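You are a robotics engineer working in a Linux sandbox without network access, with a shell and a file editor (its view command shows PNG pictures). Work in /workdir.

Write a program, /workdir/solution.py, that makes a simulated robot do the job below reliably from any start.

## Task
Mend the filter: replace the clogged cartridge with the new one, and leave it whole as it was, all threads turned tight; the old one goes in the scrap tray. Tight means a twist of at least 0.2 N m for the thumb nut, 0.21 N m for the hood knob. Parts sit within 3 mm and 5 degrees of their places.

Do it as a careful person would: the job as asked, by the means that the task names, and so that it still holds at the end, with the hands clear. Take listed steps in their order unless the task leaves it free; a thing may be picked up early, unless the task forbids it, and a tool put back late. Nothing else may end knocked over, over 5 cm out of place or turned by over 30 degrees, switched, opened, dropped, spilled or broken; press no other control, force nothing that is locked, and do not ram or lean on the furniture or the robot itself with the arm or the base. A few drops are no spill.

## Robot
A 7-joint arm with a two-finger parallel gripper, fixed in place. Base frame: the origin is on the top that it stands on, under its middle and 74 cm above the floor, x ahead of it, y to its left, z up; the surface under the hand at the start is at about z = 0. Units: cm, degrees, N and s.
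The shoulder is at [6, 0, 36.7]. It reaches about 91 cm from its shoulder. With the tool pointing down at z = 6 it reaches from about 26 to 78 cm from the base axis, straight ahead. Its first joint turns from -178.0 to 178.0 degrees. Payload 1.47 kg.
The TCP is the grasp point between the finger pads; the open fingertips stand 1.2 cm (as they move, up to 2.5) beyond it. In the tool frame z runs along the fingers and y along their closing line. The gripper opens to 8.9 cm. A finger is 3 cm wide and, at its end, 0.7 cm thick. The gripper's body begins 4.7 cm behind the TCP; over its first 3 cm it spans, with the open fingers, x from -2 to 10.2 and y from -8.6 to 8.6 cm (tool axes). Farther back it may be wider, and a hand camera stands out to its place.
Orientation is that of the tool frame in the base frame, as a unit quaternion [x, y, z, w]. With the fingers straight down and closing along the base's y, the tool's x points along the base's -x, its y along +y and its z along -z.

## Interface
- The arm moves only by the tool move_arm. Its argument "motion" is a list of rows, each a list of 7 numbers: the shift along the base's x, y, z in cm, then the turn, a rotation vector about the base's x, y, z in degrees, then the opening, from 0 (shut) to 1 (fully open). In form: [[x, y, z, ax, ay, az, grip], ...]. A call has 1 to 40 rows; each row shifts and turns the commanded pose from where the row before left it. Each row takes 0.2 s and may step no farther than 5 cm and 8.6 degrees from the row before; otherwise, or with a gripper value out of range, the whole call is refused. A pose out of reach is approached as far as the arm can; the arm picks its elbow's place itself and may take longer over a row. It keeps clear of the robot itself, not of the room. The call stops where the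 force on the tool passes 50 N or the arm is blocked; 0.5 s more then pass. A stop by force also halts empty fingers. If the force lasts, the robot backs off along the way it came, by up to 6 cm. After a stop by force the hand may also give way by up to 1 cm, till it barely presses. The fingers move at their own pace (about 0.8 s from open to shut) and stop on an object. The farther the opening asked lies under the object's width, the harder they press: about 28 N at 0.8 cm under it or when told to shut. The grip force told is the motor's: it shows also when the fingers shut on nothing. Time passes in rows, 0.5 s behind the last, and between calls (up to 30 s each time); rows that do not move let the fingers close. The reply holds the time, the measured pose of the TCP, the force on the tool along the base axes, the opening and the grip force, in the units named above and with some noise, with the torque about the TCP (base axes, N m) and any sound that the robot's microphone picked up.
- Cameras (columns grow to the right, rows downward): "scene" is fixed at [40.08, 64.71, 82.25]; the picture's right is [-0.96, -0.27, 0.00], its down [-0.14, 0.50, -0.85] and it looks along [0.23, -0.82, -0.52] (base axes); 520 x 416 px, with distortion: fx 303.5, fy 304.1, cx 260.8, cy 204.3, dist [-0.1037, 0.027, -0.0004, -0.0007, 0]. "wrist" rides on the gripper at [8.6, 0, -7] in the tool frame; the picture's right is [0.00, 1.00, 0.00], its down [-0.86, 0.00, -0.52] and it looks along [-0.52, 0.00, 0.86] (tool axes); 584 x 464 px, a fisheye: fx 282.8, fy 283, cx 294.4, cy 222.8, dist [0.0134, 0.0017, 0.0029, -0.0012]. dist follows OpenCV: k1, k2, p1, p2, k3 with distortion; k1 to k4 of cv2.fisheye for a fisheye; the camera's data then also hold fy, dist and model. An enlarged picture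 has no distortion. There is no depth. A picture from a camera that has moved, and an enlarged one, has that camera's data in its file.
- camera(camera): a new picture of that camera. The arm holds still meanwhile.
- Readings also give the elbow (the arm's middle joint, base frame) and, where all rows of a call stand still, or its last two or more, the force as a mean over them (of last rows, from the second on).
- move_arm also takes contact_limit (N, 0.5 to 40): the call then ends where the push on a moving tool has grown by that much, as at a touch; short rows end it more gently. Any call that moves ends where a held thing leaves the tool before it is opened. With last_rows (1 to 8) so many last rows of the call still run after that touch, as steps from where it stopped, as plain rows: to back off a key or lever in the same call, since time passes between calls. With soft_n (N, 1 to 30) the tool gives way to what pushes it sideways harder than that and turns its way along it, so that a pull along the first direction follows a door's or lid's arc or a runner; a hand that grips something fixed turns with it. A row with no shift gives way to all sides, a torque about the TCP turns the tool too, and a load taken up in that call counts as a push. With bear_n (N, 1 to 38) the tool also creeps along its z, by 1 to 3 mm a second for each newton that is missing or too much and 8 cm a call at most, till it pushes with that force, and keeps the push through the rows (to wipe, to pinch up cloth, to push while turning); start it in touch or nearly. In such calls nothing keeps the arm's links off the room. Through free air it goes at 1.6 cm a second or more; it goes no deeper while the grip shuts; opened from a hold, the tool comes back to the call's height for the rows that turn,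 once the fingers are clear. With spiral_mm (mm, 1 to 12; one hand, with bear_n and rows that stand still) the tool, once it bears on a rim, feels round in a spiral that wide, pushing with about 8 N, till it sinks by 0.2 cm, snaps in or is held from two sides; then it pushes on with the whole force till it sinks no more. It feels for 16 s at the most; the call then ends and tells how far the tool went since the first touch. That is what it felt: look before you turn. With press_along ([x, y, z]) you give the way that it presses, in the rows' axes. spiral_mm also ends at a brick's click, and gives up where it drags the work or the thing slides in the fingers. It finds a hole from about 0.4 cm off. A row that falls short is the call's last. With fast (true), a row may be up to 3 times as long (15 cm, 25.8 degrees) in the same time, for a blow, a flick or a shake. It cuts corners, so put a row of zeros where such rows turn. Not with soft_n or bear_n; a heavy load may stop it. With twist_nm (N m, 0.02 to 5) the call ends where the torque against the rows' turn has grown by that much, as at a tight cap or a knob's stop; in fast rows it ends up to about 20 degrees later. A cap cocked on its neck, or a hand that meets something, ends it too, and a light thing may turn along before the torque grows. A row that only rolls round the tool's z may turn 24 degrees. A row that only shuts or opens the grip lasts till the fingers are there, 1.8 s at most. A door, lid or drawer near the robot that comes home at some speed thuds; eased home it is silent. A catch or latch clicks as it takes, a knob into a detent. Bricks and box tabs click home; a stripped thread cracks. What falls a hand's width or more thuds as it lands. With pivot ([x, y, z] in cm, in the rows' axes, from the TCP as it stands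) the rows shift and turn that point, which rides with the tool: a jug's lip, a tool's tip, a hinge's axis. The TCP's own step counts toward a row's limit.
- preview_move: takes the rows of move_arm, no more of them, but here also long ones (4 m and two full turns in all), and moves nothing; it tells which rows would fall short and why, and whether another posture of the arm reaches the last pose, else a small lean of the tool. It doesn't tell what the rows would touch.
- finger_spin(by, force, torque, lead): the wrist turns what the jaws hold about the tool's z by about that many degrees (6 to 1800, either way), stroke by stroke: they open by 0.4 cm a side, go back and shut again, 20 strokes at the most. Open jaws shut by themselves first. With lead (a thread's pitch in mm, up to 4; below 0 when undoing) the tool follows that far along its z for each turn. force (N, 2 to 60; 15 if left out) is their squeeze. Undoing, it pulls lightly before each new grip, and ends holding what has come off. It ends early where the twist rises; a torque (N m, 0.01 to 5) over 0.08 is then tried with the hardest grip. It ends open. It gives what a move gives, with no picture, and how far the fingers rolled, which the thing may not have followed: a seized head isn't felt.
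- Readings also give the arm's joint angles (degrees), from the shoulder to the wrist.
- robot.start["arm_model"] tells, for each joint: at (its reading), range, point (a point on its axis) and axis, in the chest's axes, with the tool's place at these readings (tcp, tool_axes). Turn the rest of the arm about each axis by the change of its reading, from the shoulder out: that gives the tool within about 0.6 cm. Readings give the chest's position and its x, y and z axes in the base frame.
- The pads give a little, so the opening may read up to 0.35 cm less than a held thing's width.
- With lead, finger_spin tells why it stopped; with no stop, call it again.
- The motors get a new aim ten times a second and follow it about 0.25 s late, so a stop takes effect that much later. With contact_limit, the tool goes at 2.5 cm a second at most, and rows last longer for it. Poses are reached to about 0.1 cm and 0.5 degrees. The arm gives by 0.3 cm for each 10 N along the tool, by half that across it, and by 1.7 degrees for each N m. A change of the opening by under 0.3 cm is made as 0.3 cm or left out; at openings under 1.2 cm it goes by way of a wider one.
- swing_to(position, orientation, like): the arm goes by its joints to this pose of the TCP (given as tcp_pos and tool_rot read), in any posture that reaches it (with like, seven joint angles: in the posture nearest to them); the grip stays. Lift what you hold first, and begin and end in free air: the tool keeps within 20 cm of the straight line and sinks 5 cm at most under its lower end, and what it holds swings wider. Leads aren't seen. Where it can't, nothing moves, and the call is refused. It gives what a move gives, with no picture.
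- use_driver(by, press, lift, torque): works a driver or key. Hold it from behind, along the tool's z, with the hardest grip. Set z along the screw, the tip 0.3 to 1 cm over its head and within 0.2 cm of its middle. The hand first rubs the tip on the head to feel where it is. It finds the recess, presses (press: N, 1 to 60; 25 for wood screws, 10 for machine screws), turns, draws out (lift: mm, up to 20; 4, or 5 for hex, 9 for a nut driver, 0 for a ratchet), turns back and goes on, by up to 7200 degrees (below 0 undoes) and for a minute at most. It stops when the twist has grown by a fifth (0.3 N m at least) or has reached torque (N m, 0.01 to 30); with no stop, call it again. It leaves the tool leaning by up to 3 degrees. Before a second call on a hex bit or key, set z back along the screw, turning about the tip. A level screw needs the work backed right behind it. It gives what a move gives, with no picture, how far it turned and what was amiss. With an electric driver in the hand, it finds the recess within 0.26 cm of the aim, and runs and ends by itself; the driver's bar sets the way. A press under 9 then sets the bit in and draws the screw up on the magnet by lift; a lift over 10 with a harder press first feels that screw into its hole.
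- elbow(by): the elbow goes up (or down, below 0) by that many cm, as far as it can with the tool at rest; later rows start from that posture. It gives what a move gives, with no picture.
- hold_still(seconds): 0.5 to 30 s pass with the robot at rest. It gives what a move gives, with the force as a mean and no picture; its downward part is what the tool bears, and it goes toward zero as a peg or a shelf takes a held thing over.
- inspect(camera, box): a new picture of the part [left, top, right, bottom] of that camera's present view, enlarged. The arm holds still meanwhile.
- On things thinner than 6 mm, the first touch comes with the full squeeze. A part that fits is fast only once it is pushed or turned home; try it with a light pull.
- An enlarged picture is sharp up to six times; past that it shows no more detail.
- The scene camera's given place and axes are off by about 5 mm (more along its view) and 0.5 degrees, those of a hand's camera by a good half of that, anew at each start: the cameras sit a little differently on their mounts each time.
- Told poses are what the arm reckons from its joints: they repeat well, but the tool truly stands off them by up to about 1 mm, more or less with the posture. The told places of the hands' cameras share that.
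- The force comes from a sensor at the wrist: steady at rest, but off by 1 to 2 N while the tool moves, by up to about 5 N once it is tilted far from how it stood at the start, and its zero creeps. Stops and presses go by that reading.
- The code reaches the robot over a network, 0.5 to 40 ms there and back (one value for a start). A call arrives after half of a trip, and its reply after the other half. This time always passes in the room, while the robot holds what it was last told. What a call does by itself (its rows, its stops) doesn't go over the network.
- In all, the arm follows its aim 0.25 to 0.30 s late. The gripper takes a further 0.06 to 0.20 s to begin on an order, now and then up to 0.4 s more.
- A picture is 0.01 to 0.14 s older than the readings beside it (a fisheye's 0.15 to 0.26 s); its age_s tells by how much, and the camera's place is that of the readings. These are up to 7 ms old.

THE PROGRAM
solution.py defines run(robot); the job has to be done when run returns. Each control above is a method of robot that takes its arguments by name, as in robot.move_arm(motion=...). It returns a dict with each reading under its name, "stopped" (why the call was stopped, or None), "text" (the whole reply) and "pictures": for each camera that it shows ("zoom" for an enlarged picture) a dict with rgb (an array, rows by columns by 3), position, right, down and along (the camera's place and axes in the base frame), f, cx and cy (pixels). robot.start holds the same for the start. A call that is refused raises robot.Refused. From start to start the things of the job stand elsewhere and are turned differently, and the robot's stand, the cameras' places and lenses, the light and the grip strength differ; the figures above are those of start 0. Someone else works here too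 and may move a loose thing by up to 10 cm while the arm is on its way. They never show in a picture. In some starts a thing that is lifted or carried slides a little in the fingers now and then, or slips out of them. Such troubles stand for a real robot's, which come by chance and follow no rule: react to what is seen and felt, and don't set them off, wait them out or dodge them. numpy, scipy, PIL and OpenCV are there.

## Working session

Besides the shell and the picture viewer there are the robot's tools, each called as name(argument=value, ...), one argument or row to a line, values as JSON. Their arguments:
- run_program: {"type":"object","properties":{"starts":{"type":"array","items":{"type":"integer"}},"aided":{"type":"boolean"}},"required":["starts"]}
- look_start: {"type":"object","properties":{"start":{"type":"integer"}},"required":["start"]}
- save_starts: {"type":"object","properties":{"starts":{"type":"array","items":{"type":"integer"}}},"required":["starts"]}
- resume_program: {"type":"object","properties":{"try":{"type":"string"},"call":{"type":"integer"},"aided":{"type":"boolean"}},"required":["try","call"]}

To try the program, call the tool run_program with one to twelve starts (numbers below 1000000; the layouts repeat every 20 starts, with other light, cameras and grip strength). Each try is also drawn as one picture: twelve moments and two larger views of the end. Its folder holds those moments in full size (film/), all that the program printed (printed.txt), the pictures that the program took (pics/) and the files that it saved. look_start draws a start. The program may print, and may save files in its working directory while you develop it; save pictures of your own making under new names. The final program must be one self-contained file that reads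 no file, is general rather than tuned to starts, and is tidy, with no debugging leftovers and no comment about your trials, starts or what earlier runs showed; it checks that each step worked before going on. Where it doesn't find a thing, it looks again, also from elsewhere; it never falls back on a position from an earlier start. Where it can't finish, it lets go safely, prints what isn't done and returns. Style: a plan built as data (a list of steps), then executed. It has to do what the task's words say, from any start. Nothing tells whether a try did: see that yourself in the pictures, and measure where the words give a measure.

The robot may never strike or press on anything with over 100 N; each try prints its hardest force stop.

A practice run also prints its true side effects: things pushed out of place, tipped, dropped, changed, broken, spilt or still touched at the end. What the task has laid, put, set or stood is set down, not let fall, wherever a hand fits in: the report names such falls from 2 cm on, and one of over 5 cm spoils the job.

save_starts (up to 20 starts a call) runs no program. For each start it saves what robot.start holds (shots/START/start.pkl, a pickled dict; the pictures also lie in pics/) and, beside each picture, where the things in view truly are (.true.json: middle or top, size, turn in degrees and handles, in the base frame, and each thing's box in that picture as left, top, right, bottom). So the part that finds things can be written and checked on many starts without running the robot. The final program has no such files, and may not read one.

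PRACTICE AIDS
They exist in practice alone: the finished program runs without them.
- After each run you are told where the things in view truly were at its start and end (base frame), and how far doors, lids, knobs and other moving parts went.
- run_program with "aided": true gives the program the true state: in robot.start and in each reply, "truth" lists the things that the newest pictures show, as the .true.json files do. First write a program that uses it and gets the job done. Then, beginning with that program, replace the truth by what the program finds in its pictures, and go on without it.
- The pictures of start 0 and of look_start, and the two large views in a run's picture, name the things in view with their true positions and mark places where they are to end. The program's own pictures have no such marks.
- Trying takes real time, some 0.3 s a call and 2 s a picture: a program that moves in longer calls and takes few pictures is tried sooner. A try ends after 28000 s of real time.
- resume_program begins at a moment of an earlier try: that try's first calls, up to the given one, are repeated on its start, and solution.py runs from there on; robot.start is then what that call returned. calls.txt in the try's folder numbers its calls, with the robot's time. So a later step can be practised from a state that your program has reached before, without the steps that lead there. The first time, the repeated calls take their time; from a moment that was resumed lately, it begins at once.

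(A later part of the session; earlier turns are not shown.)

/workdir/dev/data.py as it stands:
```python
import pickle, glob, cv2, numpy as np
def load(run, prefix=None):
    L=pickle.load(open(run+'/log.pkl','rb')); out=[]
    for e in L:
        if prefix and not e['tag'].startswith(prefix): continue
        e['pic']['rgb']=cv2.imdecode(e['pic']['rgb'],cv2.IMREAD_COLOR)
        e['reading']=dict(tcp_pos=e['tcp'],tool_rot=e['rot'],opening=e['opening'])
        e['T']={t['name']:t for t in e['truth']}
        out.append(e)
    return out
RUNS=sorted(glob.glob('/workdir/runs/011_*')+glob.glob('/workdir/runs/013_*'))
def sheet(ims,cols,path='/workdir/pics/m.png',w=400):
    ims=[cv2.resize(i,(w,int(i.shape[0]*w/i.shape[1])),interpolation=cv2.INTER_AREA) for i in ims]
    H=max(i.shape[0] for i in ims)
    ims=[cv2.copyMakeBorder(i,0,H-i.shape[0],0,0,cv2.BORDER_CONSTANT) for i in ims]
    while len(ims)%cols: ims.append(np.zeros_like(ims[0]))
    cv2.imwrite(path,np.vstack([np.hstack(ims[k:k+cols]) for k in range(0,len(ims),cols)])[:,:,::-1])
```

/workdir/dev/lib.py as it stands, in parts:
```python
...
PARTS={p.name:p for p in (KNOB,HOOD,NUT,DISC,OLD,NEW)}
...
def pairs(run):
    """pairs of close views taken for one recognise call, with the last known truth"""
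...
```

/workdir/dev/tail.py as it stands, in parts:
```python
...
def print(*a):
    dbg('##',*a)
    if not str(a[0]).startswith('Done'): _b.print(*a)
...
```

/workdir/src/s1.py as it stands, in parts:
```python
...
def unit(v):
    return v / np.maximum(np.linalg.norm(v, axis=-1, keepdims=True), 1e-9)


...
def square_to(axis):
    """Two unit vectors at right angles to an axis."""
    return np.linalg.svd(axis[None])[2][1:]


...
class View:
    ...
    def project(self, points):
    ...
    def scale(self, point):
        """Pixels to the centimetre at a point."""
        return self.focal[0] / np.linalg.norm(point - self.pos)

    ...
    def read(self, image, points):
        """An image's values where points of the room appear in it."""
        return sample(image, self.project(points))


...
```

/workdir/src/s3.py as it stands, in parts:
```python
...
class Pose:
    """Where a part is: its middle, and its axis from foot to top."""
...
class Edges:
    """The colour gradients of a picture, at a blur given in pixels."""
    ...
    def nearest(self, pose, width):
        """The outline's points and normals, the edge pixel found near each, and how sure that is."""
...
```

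```bash
cd /workdir; cat > dev/a6.py <<'EOF'
exec(open('dev/lib.py').read())
import sys
R=pickle.load(open('dev/rec_eval.pkl','rb')); P={}
cases={}
for run,i,name,guess,T,fits,t in R:
    m,a,sag,s,sc,col=max(fits,key=lambda f:np.mean(f[4]))
    if T and np.linalg.norm(m-T['centre'])<0.22 and np.mean(sc[:2])>0.65:
        if run not in P: P[run]=pairs(run)
        cases.setdefault(name,[]).append((Pose(PARTS[name],m,a),[Edges(v) for v in P[run][i][2]],T))
for name,C in cases.items():
    part=PARTS[name]; keys=[(r,z) for r,*zz in part.drums for z in zz]+list(part.rings); K=np.array(keys)
    rows=[];rhs=[];cnt=np.zeros(len(keys))
    for ci,(pose,E,T) in enumerate(C):
        sq=square_to(pose.axis)
        for e in E:
            pts,nrm,goal,sure=e.nearest(pose,0.13); v=e.view
            z=(pts-pose.foot)@pose.axis; rad=pts-pose.foot-z[:,None]*pose.axis; r=np.linalg.norm(rad,axis=1)
            d=lambda w:((v.project(pts+0.01*w)-v.project(pts))*nrm).sum(1)/0.01/v.scale(pose.middle)
            res=((goal-v.project(pts))*nrm).sum(1)/v.scale(pose.middle)
            J=np.zeros((len(pts),2*len(keys)+5*len(C)))
            for k,w in enumerate(list(np.eye(3))+[np.cross(t,pts-pose.middle) for t in sq]): J[:,2*len(keys)+5*ci+k]=d(w)
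            dr,dz=d(unit(rad)),d(pose.axis)
            for n in range(len(pts)):
                dist=np.hypot(K[:,0]-r[n],K[:,1]-z[n]); k=dist.argmin()
                if dist[k]>0.01: k=np.abs(K[:,0]-r[n]).argmin(); J[n,2*k]=J[n,2*k+2]=dr[n]/2
                else: J[n,2*k]=dr[n]; J[n,2*k+1]=dz[n]; cnt[k]+=sure[n]
            rows.append(J*sure[:,None]); rhs.append(res*sure)
    J=np.vstack(rows); b=np.concatenate(rhs); w=np.ones(len(b))
    for it in range(8):
        x=np.linalg.solve((J*w[:,None]).T@J+np.diag([0.5]*2*len(keys)+[0.01]*5*len(C)),(J*w[:,None]).T@b); w=1/(1+((J@x-b)/0.02)**2)
    print(name,len(C),' | '.join('%.2f,%.2f -> %.2f,%.2f (%d)'%(*k,k[0]+x[2*j],k[1]+x[2*j+1],cnt[j]) for j,k in enumerate(keys)))
    print('   centre z err',np.round([p.middle[2]+x[2*len(keys)+5*ci+2]-T['centre'][2] for ci,(p,E,T) in enumerate(C)],2))
EOF
python3 dev/a6.py; python3 - <<'EOF'
exec(open('dev/lib.py').read())
P=pairs('028_start8'); Q=pairs('028_start0')
sheet([v.rgb for i in (1,18,46) for v in P[i][2]]+[v.rgb for i in (33,39,35) for v in Q[i][2]],6,w=250)
EOF
```

```text
new cartridge 11 2.00,0.00 -> 2.00,0.01 (1023) | 2.00,5.50 -> 2.00,5.49 (915) | 0.84,5.50 -> 0.85,5.45 (240) | 0.84,0.00 -> 0.85,0.05 (322)
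   centre z err [-0.11 -0.01 -0.16 -0.12 -0.11 -0.11 -0.16 -0.08 -0.16 -0.11 -0.17]
thumb nut 7 0.87,0.00 -> 0.84,0.02 (48) | 0.87,0.40 -> 0.86,0.40 (0) | 1.28,0.40 -> 1.28,0.41 (254) | 1.28,1.40 -> 1.26,1.41 (551) | 0.44,1.40 -> 0.44,1.37 (306) | 0.50,0.00 -> 0.50,0.00 (0)
   centre z err [-0.03 -0.04 -0.07 -0.07 -0.05 -0.05  0.06]
clamp disc 6 2.00,0.00 -> 1.98,0.09 (469) | 2.00,0.30 -> 2.00,0.19 (614) | 1.20,0.30 -> 1.20,0.28 (88) | 1.20,1.40 -> 1.19,1.39 (299) | 0.45,1.40 -> 0.44,1.32 (176) | 0.52,0.00 -> 0.45,0.13 (88)
   centre z err [ 0.02  0.01 -0.02  0.08 -0.06  0.02]
hood knob 8 0.90,0.00 -> 0.90,0.01 (196) | 0.90,0.60 -> 0.90,0.58 (94) | 1.58,0.60 -> 1.57,0.58 (542) | 1.58,1.60 -> 1.57,1.58 (596) | 1.33,1.90 -> 1.31,1.90 (374) | 0.40,0.00 -> 0.34,0.05 (151)
   centre z err [-0.13 -0.05 -0.08 -0.13 -0.04 -0.14 -0.05 -0.05]
filter hood 13 2.90,0.00 -> 2.93,-0.03 (1097) | 2.90,9.00 -> 2.92,9.06 (1197) | 0.37,9.10 -> 0.35,9.09 (106) | 2.90,8.62 -> 2.91,8.64 (1014) | 2.70,0.00 -> 2.73,-0.04 (670)
   centre z err [-0.   -0.05  0.02 -0.1   0.01 -0.07 -0.02 -0.    0.03 -0.06 -0.05 -0.11
  0.04]
```

View /workdir/pics/m.png

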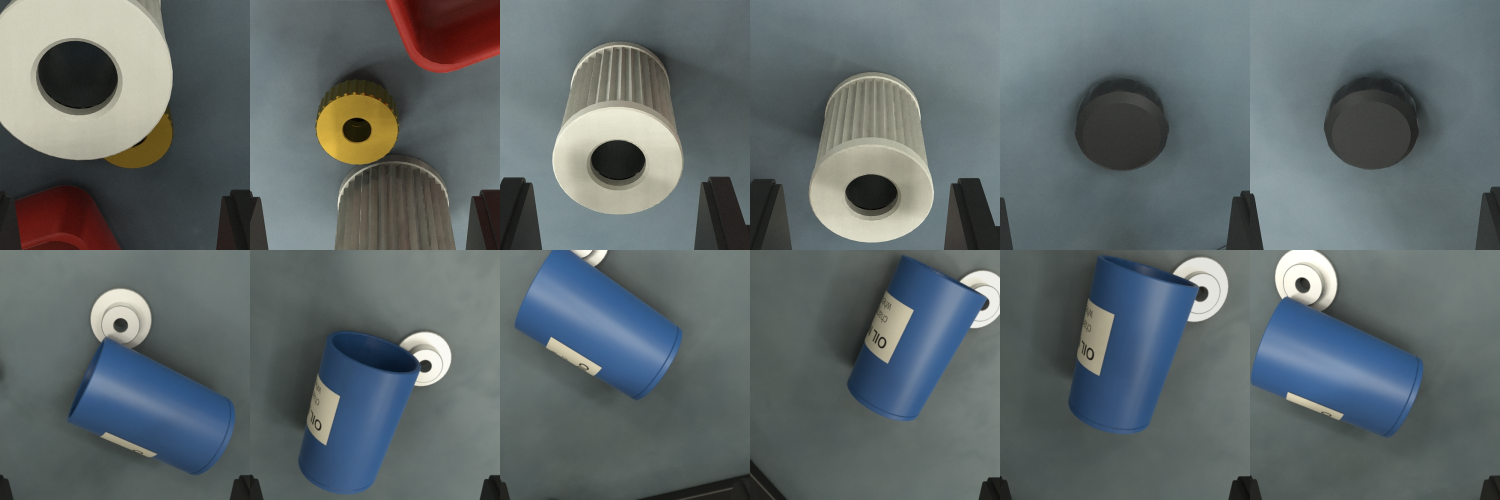

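```bash
cd /workdir; ls; ls dev src; wc -l src/*.py; cat dev/mk.sh; cat src/s0.py src/s1.py
```

```text
dev
pics
runs
shots
solution.py
src
start0
dev:
a1.py
a2.py
a3.py
a4.py
a5.py
a6.py
base.py
cam.py
data.py
dots.py
drop.py
e1.py
e10.py
e11.py
e2.py
e3.py
e4.py
e5.py
e6.py
e7.py
e8.py
e9.py
edge.py
h.py
lib.py
mk.sh
mont.py
mounts.pkl
rec_eval.pkl
src_v1
t1.py
t2.py
t3.py
tail.py
tr.py
v1.py
v1lib.py
v2.py
x1.py
x2.py

src:
s0.py
s1.py
s2.py
s3.py
s4.py
s5.py
s6.py
s7.py
   72 src/s0.py
  164 src/s1.py
  117 src/s2.py
  290 src/s3.py
   56 src/s4.py
  155 src/s5.py
  162 src/s6.py
  573 src/s7.py
 1589 total
#!/bin/bash
cd /workdir; cat src/s*.py "$@" > solution.py; python3 -m pyflakes solution.py 2>/dev/null | head; python3 -c "import ast;ast.parse(open('solution.py').read())"
"""Replaces the clogged cartridge of an oil mist filter.

Lengths are in cm and angles in degrees. Places are in the base frame, with z counted from the bench.
A heading is the compass angle of the tool's x, the side that carries the hand camera.
"""
from dataclasses import dataclass

import cv2
import numpy as np
from scipy import ndimage
from scipy.optimize import least_squares
from scipy.spatial.transform import Rotation


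@dataclass(frozen=True)
class Part:
    """A round part. Heights are counted from its foot."""
    name: str
    tone: tuple         # lightness, warmth and greenness against the bench
    height: float
    drums: tuple        # radius, from, to
    rings: tuple        # radius, height: further circles on the top or bottom face
    width: float        # where the fingers hold it
    hold: float         # height of the TCP while they do
    seat: float         # height of its foot in the whole filter
    pitch: float = 0.0  # of its thread
    tight: float = 0.0  # N m

    @property
    def radius(self):
        return max(drum[0] for drum in self.drums)

    @property
    def size(self):
        return max(self.radius, self.height / 2)


KNOB = Part("hood knob", (-0.65, 0.17, 0.0), 1.9, ((0.9, 0, 0.6), (1.58, 0.6, 1.6)),
            ((1.33, 1.9), (0.4, 0)), 3.2, 2.9, 12.1, 0.1, 0.21)
HOOD = Part("filter hood", (-0.25, -0.68, -0.02), 9.1, ((2.9, 0, 9.0),),
            ((0.37, 9.1), (2.9, 8.62), (2.7, 0)), 5.8, 8.5, 3.0)
NUT = Part("thumb nut", (-0.15, 1.15, 0.29), 1.4, ((0.87, 0, 0.4), (1.28, 0.4, 1.4)),
           ((0.44, 1.4), (0.5, 0)), 2.6, 2.8, 9.9, 0.125, 0.2)
DISC = Part("clamp disc", (0.5, 0.15, 0.0), 1.4, ((2.0, 0, 0.3), (1.2, 0.3, 1.4)),
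            ((0.445, 1.4), (0.52, 0)), 2.4, 2.95, 8.5)
OLD = Part("clogged cartridge", (-0.5, 0.9, 0.03), 5.5, ((2.0, 0, 5.5),),
           ((0.84, 5.5), (0.84, 0)), 4.0, 6.0, 3.0)
NEW = Part("new cartridge", (0.6, 0.23, 0.0), 5.5, OLD.drums, OLD.rings, 4.0, 6.0, 3.0)

TRAY_TONE = (-0.75, 1.35, -0.46)
TRAY_FLOOR, TRAY_RIM = 0.4, 3.0
ROD_TOP = 12.9
HOOD_TOP = HOOD.seat + HOOD.height
VENT_RING = 2.31
FULL_OPENING = 8.9
CARRY = ROD_TOP + 1.2     # height of a carried part's foot
TRAVEL, SURVEY = 21.0, 32.0  # heights of the TCP
HOVER = 7.0               # from a part's top up to the TCP, for a close look
REACH = (26.5, 77.0)      # from the base's axis, with the fingers down
BASE = np.zeros(3)
UP = np.array([0.0, 0.0, 1.0])
LEVEL = np.eye(3)[:2]


class Trouble(Exception):
    """A step that cannot be finished."""


class Slipped(Exception):
    """The held part has left the fingers."""


# ---------------------------------------------------------------- geometry

def unit(v):
    return v / np.maximum(np.linalg.norm(v, axis=-1, keepdims=True), 1e-9)


def towards(degrees):
    """The level unit vector of a compass angle."""
    a = np.radians(degrees)
    return np.stack([np.cos(a), np.sin(a), np.zeros_like(a)], axis=-1)


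def bearing(v):
    return float(np.degrees(np.arctan2(v[1], v[0])))


def wrap(degrees, period=360):
    return (degrees + period / 2) % period - period / 2


def at_height(point, z):
    return np.array([point[0], point[1], z], float)


def apart(a, b):
    """The level distance between points."""
    return np.linalg.norm(np.asarray(a)[..., :2] - np.asarray(b)[..., :2], axis=-1)


def lean(axis):
    return float(np.degrees(np.arccos(np.clip(axis[2], -1, 1))))


def square_to(axis):
    """Two unit vectors at right angles to an axis."""
    return np.linalg.svd(axis[None])[2][1:]


def crossing(eyes, points):
    """The point nearest to the lines of sight from eyes through points, and by how much they miss it."""
    blind = [np.eye(3) - np.outer(ray, ray) for ray in unit(np.subtract(points, eyes))]
    point = np.linalg.solve(sum(blind), sum(each @ eye for each, eye in zip(blind, eyes)))
    return point, sum(np.linalg.norm(each @ (point - eye)) for each, eye in zip(blind, eyes))


def level_grid(middle, reach, step):
    ticks = np.arange(-reach, reach + step / 2, step)
    return middle + np.stack(np.meshgrid(ticks, ticks, [0.0], indexing="ij"), axis=-1)[:, :, 0]


def tool_turn(heading, pitch=0.0):
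    """The tool's orientation: fingers down at pitch 0, the camera's side raised by a pitch above 0."""
    return Rotation.from_euler("ZYX", [heading, -pitch, 180], degrees=True)


def finger_reach(opening):
    """How far the fingertips stand beyond the TCP."""
    return float(np.interp(opening, [0, 1.8, 3.0, 4.5, 6.3, 8.9], [2.5, 2.53, 2.49, 2.37, 2.05, 1.24]))


# ---------------------------------------------------------------- pictures

class View:
    """A picture with its camera model and, for the hand camera, the hand's state."""

    def __init__(self, picture, level=0.0, hand=None, mount=None):
        self.picture, self.level, self.rgb = picture, level, picture["rgb"]
        self.focal = np.array([picture["f"], picture.get("fy", picture["f"])])
        self.centre = np.array([picture["cx"], picture["cy"]])
        self.dist = np.array(picture.get("dist", np.zeros(5)), float)
        self.fisheye = picture.get("model") == "fisheye"
        self.tcp, self.tool, self.opening = hand or (None, None, None)
        self.set_mount(mount)

    def set_mount(self, mount):
        """Corrects the camera's told pose by a shift and a turn in the tool's axes."""
        self.pos = np.array(self.picture["position"], float) - self.level * UP
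        self.axes = np.array([self.picture[k] for k in ("right", "down", "along")], float)
        if mount is not None:
            self.pos = self.pos + self.tool.apply(mount[:3])
            self.axes = Rotation.from_rotvec(self.tool.apply(mount[3:])).apply(self.axes)

    def project(self, points):
        local = (np.asarray(points, float) - self.pos) @ self.axes.T
        xy, depth, k = local[..., :2], local[..., 2:], self.dist
        if self.fisheye:
            off = np.maximum(np.linalg.norm(xy, axis=-1, keepdims=True), 1e-9)
            angle = np.minimum(np.arctan2(off, depth), 1.6)
            xy = xy / off * angle * np.polyval([k[3], k[2], k[1], k[0], 1], angle ** 2)
        else:
            xy = xy / np.maximum(depth, 1e-3)
            if k.any():
                r2 = np.minimum((xy ** 2).sum(axis=-1, keepdims=True), 1.5)
                xy = xy * np.polyval([k[4], k[1], k[0], 1], r2)
        return xy * self.focal + self.centre

    def rays(self, pixels):
        xy = (np.asarray(pixels, float) - self.centre) / self.focal
        k = self.dist
        bend = [k[3], k[2], k[1], k[0], 1] if self.fisheye else [k[4], k[1], k[0], 1]
        seen = np.maximum(np.linalg.norm(xy, axis=-1, keepdims=True), 1e-9)
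        true = seen
        for _ in range(8):
            true = seen / np.polyval(bend, true ** 2)
        angle = true if self.fisheye else np.arctan(true)
        return np.concatenate([xy / seen * np.sin(angle), np.cos(angle)], axis=-1) @ self.axes

    def on_plane(self, pixels, point, normal=UP):
        rays = self.rays(pixels)
        slope = rays @ normal
        slope = np.where(np.abs(slope) < 1e-6, 1e-6, slope)
        return self.pos + rays * (np.dot(point - self.pos, normal) / slope)[..., None]

    def scale(self, point):
        """Pixels to the centimetre at a point."""
        return self.focal[0] / np.linalg.norm(point - self.pos)

    def inside(self, pixels, margin=1):
        h, w = self.rgb.shape[:2]
        u, v = pixels[..., 0], pixels[..., 1]
        within = (u >= margin) & (u <= w - 1 - margin) & (v >= margin) & (v <= h - 1 - margin)
        if self.fisheye:
            within &= np.linalg.norm(pixels - self.centre, axis=-1) < 0.49 * w
        return within

    def hidden(self, points):
        """Which points the fingers or the gripper's body hide from the hand camera."""
        hidden = np.zeros(points.shape[:-1], bool)
        if self.tool is None:
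            return hidden
        to_tool = self.tool.as_matrix()
        eye = (self.pos - self.tcp) @ to_tool
        span = (points - self.pos) @ to_tool
        span = np.where(np.abs(span) < 1e-9, 1e-9, span)
        half, tip = self.opening / 2, finger_reach(self.opening)
        blocks = [([-2.5, -7.5, -12], [2.6, 7.5, -4.3])]
        for side in (-1, 1):
            for wide, outer, end in ((1.6, 1.3, tip + 0.1), (1.6, 2.6, tip - 2.6), (1.8, 4.5, tip - 4.8)):
                y0, y1 = sorted((side * (half + 0.1), side * (half + outer)))
                blocks.append(([-wide, y0, -6], [wide, y1, end]))
        for low, high in blocks:
            a, b = (np.array(low) - eye) / span, (np.array(high) - eye) / span
            enter, leave = np.minimum(a, b).max(axis=-1), np.maximum(a, b).min(axis=-1)
            hidden |= (enter < leave) & (enter < 1) & (leave > 0)
        return hidden

    def shows(self, points):
        return self.inside(self.project(points), 3) & ~self.hidden(points)

    def read(self, image, points):
        """An image's values where points of the room appear in it."""
        return sample(image, self.project(points))


def sample(image, pixels):
    """An image's values at any array of pixel positions."""
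    flat = np.asarray(pixels, np.float32).reshape(-1, 2)
    rows = -(-len(flat) // 1024)
    padded = np.zeros((rows * 1024, 2), np.float32)
    padded[:len(flat)] = np.clip(flat, -1e4, 1e4)
    out = cv2.remap(image, padded.reshape(rows, 1024, 2), None, cv2.INTER_LINEAR, borderMode=cv2.BORDER_REPLICATE)
    return out.reshape(rows * 1024, -1)[:len(flat)].reshape(np.shape(pixels)[:-1] + image.shape[2:])
```

```bash
cd /workdir; cat src/s2.py src/s3.py
```

```text
# ---------------------------------------------------------------- colours

def tones(view, blur=0.8):
    """Lightness, warmth and greenness of each pixel, as logarithms."""
    smooth = cv2.GaussianBlur(view.rgb.astype(np.float32), (0, 0), blur)
    r, g, b = np.moveaxis(np.log(smooth + 8), -1, 0)
    return np.dstack([(r + g + b) / 3, r - b, g - (r + b) / 2])


def bench_points(view, middle):
    """Points round a place that a view shows; most of them are bare bench."""
    points = level_grid(at_height(middle, 0), 16, 1).reshape(-1, 3)
    return points[view.shows(points)]


def bench_tones(view, middle, blur=0.8):
    """The tones of a picture against those of the bench, which takes out light and colour cast."""
    image, points = tones(view, blur), bench_points(view, middle)
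    if len(points) < 50:
        return image - np.median(image.reshape(-1, 3), axis=0)
    return image - np.median(view.read(image, points), axis=0)


def likeness(image, tone):
    """From 0 to 1, how well each pixel has the tone."""
    tone = np.array(tone, np.float32)
    coloured = abs(tone[1]) > 0.5
    spread = np.array([0.9, 0.4, 0.16] if coloured else [0.4, 0.17, 0.09], np.float32)
    return np.exp(-0.5 * (((image - tone) / spread) ** 2).sum(axis=-1) ** 2)


def bare_bench(view, middle):
    """The mask of the bare bench: the smooth area of its colour that spreads round a place."""
    image = bench_tones(view, middle, 1.2)
    slope = np.hypot(*(cv2.Sobel(image[..., 0], cv2.CV_32F, *d, ksize=1) for d in ((1, 0), (0, 1)))) / 2
    plain = (slope < 0.03) & (np.abs(image) < [1.0, 0.25, 0.08]).all(axis=-1) & (image[..., 0] < 0.55)
    plain = ndimage.binary_opening(plain, iterations=3)
    labels, count = ndimage.label(plain)
    u, v = np.round(view.project(bench_points(view, middle))).astype(int).T
    hits = np.bincount(labels[v, u], minlength=count + 1)
    hits[0] = 0
    return (hits > max(0.06 * len(u), 20))[labels]


def hood_guesses(views):
    """Places where the pictures show a blue patch of the hood's size, the likeliest first."""
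    bluish = []
    for view in views:
        image = tones(view)
        bluish.append(np.clip((np.median(image[..., 1]) - image[..., 1] - 0.45) / 0.4, 0, 1).astype(np.float32))
    places = level_grid(np.array([10.0, 0, 0]), 70, 1)
    workable = (np.abs(apart(places, BASE) - 52) < 26) & (places[..., 0] > -20)
    places = places[workable][:, None]
    ring = towards(np.arange(0, 360, 45.0))
    body = places + np.concatenate([2.2 * ring + HOOD_TOP * UP, 1.5 * ring + (HOOD_TOP - 2) * UP])
    votes, voters = 0, 0
    for view, blue in zip(views, bluish):
        seen = view.shows(body)
        votes = votes + (view.read(blue, body) * seen).mean(axis=1)
        voters = voters + seen.mean(axis=1)
    score, guesses = votes / (voters + 0.5), []
    while score.max() > 0.1 and len(guesses) < 3:
        guesses.append(at_height(places[score.argmax(), 0], HOOD_TOP))
        score = score * (apart(places[:, 0], guesses[-1]) > 7)
    return guesses


def colour_spots(views, part, middle, plausible):
    """Where several views agree on a patch of the part's colour and size, the likeliest first.

    plausible(points) rates from 0 to 1 where the part's middle can be at all."""
    step, size = 0.5, part.size
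    levels = np.arange(min(part.radius, part.height / 2), 15, 1.0)
    places = level_grid(at_height(middle, 0), 32, step) + levels[:, None, None, None] * UP

    def between(values, inner, outer):
        distance = apart(level_grid(np.zeros(3), np.ceil(outer), step), np.zeros(3))
        kernel = ((distance >= inner) & (distance <= outer)).astype(np.float32)
        return np.array([cv2.filter2D(layer, -1, kernel / kernel.sum()) for layer in values])

    scores = []
    for view in views:
        image, pixels = bench_tones(view, middle), view.project(places)
        seen = view.shows(places).astype(np.float32)
        match = sample(likeness(image, part.tone), pixels) * seen
        ground = sample(np.maximum(bare_bench(view, middle), likeness(image, TRAY_TONE)), pixels) * seen
        alone = between(ground, size + 1, size + 4) / (between(seen, size + 1, size + 4) + 0.05)
        scores.append((between(match, 0, part.radius) - between(match, size + 1, size + 2.5)) * (0.4 + 0.6 * alone))
    ranked = np.sort(np.clip(scores, 0, 1), axis=0)[::-1]
    score = np.tensordot([0.3, 0.5, 0.2][:len(views)], ranked[:3], 1) * plausible(places)
    spots = []
    while score.max() > 0.05 and len(spots) < 3:
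        spots.append(places[np.unravel_index(score.argmax(), score.shape)])
        score = score * (apart(places, spots[-1]) > size + 1.5)
    return spots


def tray_outline(views, middle):
    """The tray's middle, half sizes and compass angle, or None."""
    places = level_grid(at_height(middle, TRAY_RIM / 2), 40, 0.25)
    red, seen = 0, 0
    for view in views:
        shown = view.shows(places)
        red = red + shown * view.read(likeness(bench_tones(view, middle), TRAY_TONE), places)
        seen = seen + shown
    mask = ndimage.binary_fill_holes(ndimage.binary_closing(red > 0.35 * np.maximum(seen, 1), iterations=2))
    labels, count = ndimage.label(ndimage.binary_opening(mask, iterations=2))
    if count == 0:
        return None
    largest = labels == 1 + np.bincount(labels.ravel())[1:].argmax()
    (x, y), size, angle = cv2.minAreaRect(places[largest][:, :2].astype(np.float32))
    whole = (seen[ndimage.binary_dilation(largest, iterations=3)] > 0).mean() > 0.98
    if not whole or min(size) < 8 or max(size) > 17:
        return None
    return np.array([x, y, 0.0]), np.array(size) / 2, angle


# ---------------------------------------------------------------- shapes

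@dataclass(frozen=True)
class Pose:
    """Where a part is: its middle, and its axis from foot to top."""
    part: Part
    middle: np.ndarray
    axis: np.ndarray

    @classmethod
    def standing(cls, part, foot):
        return cls(part, foot + UP * part.height / 2, UP)

    @property
    def foot(self):
        return self.middle - self.axis * self.part.height / 2

    @property
    def top(self):
        return self.middle + self.axis * self.part.height / 2

    @property
    def waist(self):
        """The middle of the widest drum."""
        _, low, high = max(self.part.drums)
        return self.foot + self.axis * (low + high) / 2

    @property
    def upright(self):
        return lean(self.axis) < 6

    @property
    def sag(self):
        """How far the lowest point lies under the middle."""
        rise, across = self.axis[2], np.hypot(*self.axis[:2])
        ends = [(radius, z) for radius, *both in self.part.drums for z in both] + list(self.part.rings)
        return max(radius * across - (z - self.part.height / 2) * rise for radius, z in ends)

    def moved(self, shift, turn=(0, 0, 0), pivot=None):
        rotation = Rotation.from_rotvec(turn)
        pivot = self.middle if pivot is None else pivot
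        return Pose(self.part, pivot + shift + rotation.apply(self.middle - pivot), rotation.apply(self.axis))


def outline(pose, view, spacing=0.2):
    """Points of a part's visible edges, with the edges' normals in the picture."""
    part, to_eye = pose.part, view.pos - pose.foot
    rise = to_eye @ pose.axis
    level = to_eye - rise * pose.axis
    away = max(np.linalg.norm(level), 1e-6)
    points, tangents = [], []

    def circle(radius, z, limit):
        angles = np.linspace(-limit, limit, int(2 * limit * radius / min(spacing, radius / 3.5)) + 1, endpoint=False)
        c, s = np.cos(angles), np.sin(angles)
        points.append(np.stack([radius * c, radius * s, z + 0 * c], axis=1))
        tangents.append(np.stack([-s, c, 0 * c], axis=1))

    for radius, low, high in part.drums:
        limit = np.arccos(min(1.0, radius / away))
        circle(radius, low, np.pi if rise < low else limit)
        circle(radius, high, np.pi if rise > high else limit)
        z = np.arange(low + spacing, high - spacing / 2, 1.5 * spacing)
        for angle in (-limit, limit) if limit > 0.3 else ():
            points.append(np.stack([radius * np.cos(angle) + 0 * z, radius * np.sin(angle) + 0 * z, z], axis=1))
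            tangents.append(np.tile(UP, (len(z), 1)))
    for radius, z in part.rings:
        circle(radius, z, np.pi)
    points, tangents = np.concatenate(points), np.concatenate(tangents)
    sight = points[:, None] + unit([away, 0, rise] - points)[:, None] * np.arange(0.05, 4, 0.1)[:, None]
    off, z = np.hypot(sight[..., 0], sight[..., 1]), sight[..., 2]
    covered = sum((off < radius - 0.03) & (z > low + 0.01) & (z < high - 0.01) for radius, low, high in part.drums)
    frame = np.array([level / away, np.cross(pose.axis, level / away), pose.axis])
    points, tangents = pose.foot + points @ frame, tangents @ frame
    seen = ~covered.any(axis=1) & view.shows(points)
    along = unit(view.project(points + 0.02 * tangents) - view.project(points))
    return points[seen], along[seen, ::-1] * [1, -1]


class Edges:
    """The colour gradients of a picture, at a blur given in pixels."""

    def __init__(self, view, blur=1.5):
        self.view = view
        tone = cv2.GaussianBlur(np.log(view.rgb.astype(np.float32) + 20), (0, 0), blur)
        gx, gy = (cv2.Sobel(tone, cv2.CV_32F, *d, ksize=1) * blur / 2 for d in ((1, 0), (0, 1)))
        self.tensor = np.dstack([(gx * gx).mean(axis=2), (gx * gy).mean(axis=2), (gy * gy).mean(axis=2)])

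    def across(self, pixels, normal):
        """How much stronger the gradient is along a normal than at right angles to it."""
        xx, xy, yy = np.moveaxis(sample(self.tensor, pixels), -1, 0)
        nx, ny = normal[..., 0], normal[..., 1]
        along = np.maximum(xx * nx * nx + 2 * xy * nx * ny + yy * ny * ny, 0)
        return np.sqrt(along) - 1.5 * np.sqrt(np.maximum(xx + yy - along, 0))

    def slide(self, pose, shifts):
        """How well the outline matches at the best of the given shifts of a pose, and the pose there."""
        points, normals = outline(pose, self.view, 0.3)
        if len(points) < 15:
            return -1.0, pose
        pixels = self.view.project(shifts[:, None] + points)
        score = (np.tanh(self.across(pixels, normals) / 0.03) * self.view.inside(pixels)).mean(axis=1)
        return float(score.max()), pose.moved(shifts[score.argmax()])

    def nearest(self, pose, width):
        """The outline's points and normals, the edge pixel found near each, and how sure that is."""
        points, normals = outline(pose, self.view)
        if len(points) < 15:
            return np.zeros((0, 3)), np.zeros((0, 2)), np.zeros((0, 2)), np.zeros(0)
        pixels = self.view.project(points)
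        steps = np.linspace(-1, 1, 31) * max(width * self.view.scale(pose.middle), 3.0)
        strength = self.across(pixels[:, None] + steps[:, None] * normals[:, None], normals[:, None])
        peak = np.zeros(strength.shape, bool)
        peak[:, 1:-1] = (strength[:, 1:-1] >= strength[:, :-2]) & (strength[:, 1:-1] >= strength[:, 2:])
        rated = np.sqrt(np.maximum(strength, 0)) * peak * np.exp(-(steps / steps[-1]) ** 2)
        pick = rated.argmax(axis=1)
        sure = np.clip(strength[np.arange(len(pick)), pick] / 0.02, 0, 1) * (rated.max(axis=1) > 0)
        return points, normals, pixels + steps[pick, None] * normals, sure


def snap(pose, edges, shifts, turns=()):
    """Moves a pose along and about the given directions till its outline lies on the pictures' edges.

    Returns the pose, the share of the outline that found an edge, and the number of its points."""
    freedom = np.array([[*d, 0, 0, 0] for d in shifts] + [[0, 0, 0, *d] for d in turns], float)
    for width in (0.22, 0.14, 0.08, 0.05):
        found = [(each.view, *each.nearest(pose, width)) for each in edges]
        sure = np.concatenate([match[-1] for match in found])
        if len(sure) < 20:
            return pose, 0.0, 0

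        def misses(amounts):
            shift, turn = np.split(amounts @ freedom, 2)
            turn = Rotation.from_rotvec(turn).as_matrix().T
            return np.concatenate([
                ((view.project(pose.middle + shift + (points - pose.middle) @ turn) - goal) * normals).sum(axis=1)
                / view.scale(pose.middle) for view, points, normals, goal, _ in found])

        best = least_squares(lambda amounts: np.r_[misses(amounts) * sure, 0.03 * amounts], np.zeros(len(freedom)),
                             loss="cauchy", f_scale=width / 3, max_nfev=12).x
        share = float(np.mean((np.abs(misses(best)) < 0.045) * np.minimum(2 * sure, 1)))
        pose = pose.moved(*np.split(best @ freedom, 2))
    return pose, share, len(sure)


def fit_shifted(pose, view, directions, reach, turns=()):
    """Finds a part that may be shifted in one or two directions from a pose. Returns as snap does."""
    ticks = np.arange(-reach, reach + 0.01, 0.1)
    shifts = np.stack(np.meshgrid(*[ticks] * len(directions)), axis=-1).reshape(-1, len(directions)) @ directions
    pose = Edges(view, max(1.5, 0.06 * view.scale(pose.middle))).slide(pose, shifts)[1]
    return snap(pose, [Edges(view)], directions, turns)


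def recognise(part, guess, views):
    """The likeliest pose of a part that lies any way up near a guessed middle, and how well it matches."""
    coarse = [Edges(view, (0.05 + 0.02 * part.size) * view.scale(guess)) for view in views]
    fine = [Edges(view) for view in views]

    def best_of(poses, reach, step, count):
        shifts, rated = level_grid(np.zeros(3), reach, step).reshape(-1, 3), []
        for pose in poses:
            scores, seen = zip(*[edges.slide(pose, shifts @ edges.view.axes) for edges in coarse])
            middle, miss = crossing([view.pos for view in views], [each.middle for each in seen])
            rated.append((sum(scores) - 0.3 * miss, Pose(part, middle, pose.axis)))
        return [pose for _, pose in sorted(rated, key=lambda pair: -pair[0])[:count]]

    axes = [UP, -UP] + [np.cos(tilt) * UP + np.sin(tilt) * side for side in towards(np.arange(0, 360, 15.0))
                        for tilt in np.radians([30, 60, 90, 120, 150])]
    fits = []
    for pose in best_of([Pose(part, guess, axis) for axis in axes], 1.3 + 0.45 * part.size, 0.08 + 0.03 * part.size, 8):
        turns = level_grid(np.zeros(3), 0.18, 0.09).reshape(-1, 3)[:, :2] @ square_to(pose.axis)
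        pose = best_of([pose.moved(0, turn) for turn in turns], 0.5, 0.1, 1)[0]
        pose, share, _ = snap(pose, fine, np.eye(3), square_to(pose.axis))
        fits.append((pose, share, [edges.slide(pose, np.zeros((1, 3)))[0] for edges in fine + coarse]))
    return fits


def vents(view, top, normal=UP, reach=2.0):
    """The ring of twelve vents on the hood's top, near a guessed middle.

    Returns the ring's middle in that plane, the vents' pixels and angles, and the ring's turn; or None."""
    scale = view.scale(top)
    blue = cv2.GaussianBlur(view.rgb[..., 2].astype(np.float32), (0, 0), max(1.0, 0.03 * scale))
    size = 2 * int(0.33 * scale) + 1
    ground = cv2.morphologyEx(blue, cv2.MORPH_CLOSE, np.ones((size, size), np.uint8))
    dark = 1 - blue / np.maximum(ground, 1)
    labels, _ = ndimage.label(dark > 0.22)
    facing = abs(np.dot(unit(top - view.pos), normal))
    pixels = []
    for i, box in enumerate(ndimage.find_objects(labels), 1):
        blob = labels[box] == i
        area = blob.sum() / scale ** 2 / facing
        if 0.04 < area < 0.25 and max(blob.shape) < 0.62 * scale and blob.mean() > 0.55:
            row, col = ndimage.center_of_mass((np.minimum(dark[box], 0.4) - 0.2) * blob)
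            pixels.append([box[1].start + col, box[0].start + row])
    if len(pixels) < 5:
        return None
    pixels = np.array(pixels)
    east = unit(np.array([1.0, 0, 0]) - normal[0] * normal)
    plane = np.array([east, np.cross(normal, east)])
    middles = level_grid(np.zeros(3), reach, 0.07).reshape(-1, 3)[:, :2]
    offsets = (view.on_plane(pixels, top, normal) - top) @ plane.T - middles[:, None]
    angles = np.arctan2(offsets[..., 1], offsets[..., 0])
    votes = np.exp(-((np.linalg.norm(offsets, axis=-1) - VENT_RING) / 0.2) ** 2)
    pattern = (votes * np.exp(12j * angles)).sum(axis=1)
    best = np.argmax(np.abs(pattern))
    turn, angles = np.degrees(np.angle(pattern[best])) / 12, np.degrees(angles[best])
    misfit = wrap(angles - turn, 30)
    keep = (votes[best] > 0.2) & (np.abs(misfit) < 7)
    if keep.sum() < 5:
        return None
    return top + middles[best] @ plane, pixels[keep], (angles - misfit)[keep], turn


def fit_vents(pose, view, shifts, turns=(), reach=1.0):
    """Moves the hood's top along and about the given directions till its vents match; or None.

    Returns the pose and the turn of the vents' ring."""
    ring = vents(view, pose.top, pose.axis, reach)
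    if ring is None or len(ring[1]) < 6:
        return None
    _, pixels, angles, turn = ring
    freedom = np.array([[*d, 0, 0, 0] for d in shifts] + [[0, 0, 0, *d] for d in turns], float)

    def misses(amounts):
        new = pose.moved(*np.split(amounts[1:] @ freedom, 2), pose.top)
        dots = Rotation.from_rotvec(np.cross(UP, new.axis)).apply(VENT_RING * towards(angles + amounts[0]))
        return (view.project(new.top + dots) - pixels).ravel() / view.scale(pose.top)

    best = least_squares(misses, np.zeros(1 + len(freedom)), loss="soft_l1", f_scale=0.02)
    if np.median(np.abs(best.fun)) > 0.04:
        return None
    return pose.moved(*np.split(best.x[1:] @ freedom, 2), pose.top), turn + best.x[0]


def calibrate(sightings, guess):
    """The hand camera's mount, the filter's axis and the vents' turn, from views of the vents; or None."""
    first = sightings[0][1][3]

    def misses(x):
        out = []
        for view, (_, pixels, angles, _) in sightings:
            view.set_mount(x[:6])
            dots = at_height(x[6:8], HOOD_TOP) + VENT_RING * towards(first + x[8] + np.round((angles - first) / 30) * 30)
            out.append((view.project(dots) - pixels).ravel() / view.scale(guess))
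        return np.concatenate(out + [x[:3] * 0.02, x[3:6]])

    best = least_squares(misses, np.r_[np.zeros(6), guess[:2], 0], x_scale=[0.1] * 3 + [0.005] * 3 + [0.1, 0.1, 1],
                         loss="soft_l1", f_scale=0.01)
    if np.median(np.abs(best.fun)) > 0.03 or np.linalg.norm(best.x[:3]) > 1.5:
        return None
    return best.x[:6], at_height(best.x[6:8], 0), first + best.x[8]


def label_band(views, foot):
    """How white the seated hood's side is at each whole degree round it, and how well that was seen."""
    around = towards(np.arange(360.0))
    band = foot + HOOD.radius * around[:, None] + np.linspace(2.6, 4.6, 9)[:, None] * UP
    white, weight = 0, 0
    for view in views:
        seen = np.clip(around @ unit((view.pos - foot) * [1, 1, 0]) - 0.4, 0, 1) * view.shows(band).all(axis=1)
        warmth = view.read(tones(view), band)[..., 1]
        blue = np.median(view.read(tones(view), foot + HOOD.height * UP + 1.9 * around)[:, 1])
        white, weight = white + seen * (warmth > blue + 0.45).mean(axis=1), weight + seen
    return white / np.maximum(weight, 1e-6), weight


def label_turn(before, after, turn):
    """Of the twelve turns that the vents allow, the one by which the label has gone round."""
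    def mismatch(candidate):
        white, weight = (np.roll(values, -int(round(candidate))) for values in after)
        both = np.minimum(weight, before[1])
        return (both * (white - before[0]) ** 2).sum() / max(both.sum(), 1e-6) + 1e-5 * abs(candidate)
    return min((wrap(turn + 30 * k) for k in range(12)), key=mismatch)


def has_colour(view, pose, bench):
    """Whether a part's own colour shows where it is thought to be."""
    part = pose.part
    ring = towards(np.arange(0, 360, 20.0))[:, :2] @ square_to(pose.axis)
    points = np.concatenate([pose.foot + pose.axis * (low + high) / 2 + share * radius * ring
                             for radius, low, high in part.drums for share in (0.5, 0.8)])
    points = points[view.shows(points)]
    if len(points) < 8:
        return False
    light, warmth, green = np.median(view.read(tones(view), points), axis=0) - bench - part.tone
    coloured = abs(part.tone[1]) > 0.5
    return abs(warmth) < (0.5 if coloured else 0.25) and abs(green) < 0.2 and (coloured or light * part.tone[0] > -0.36)
```

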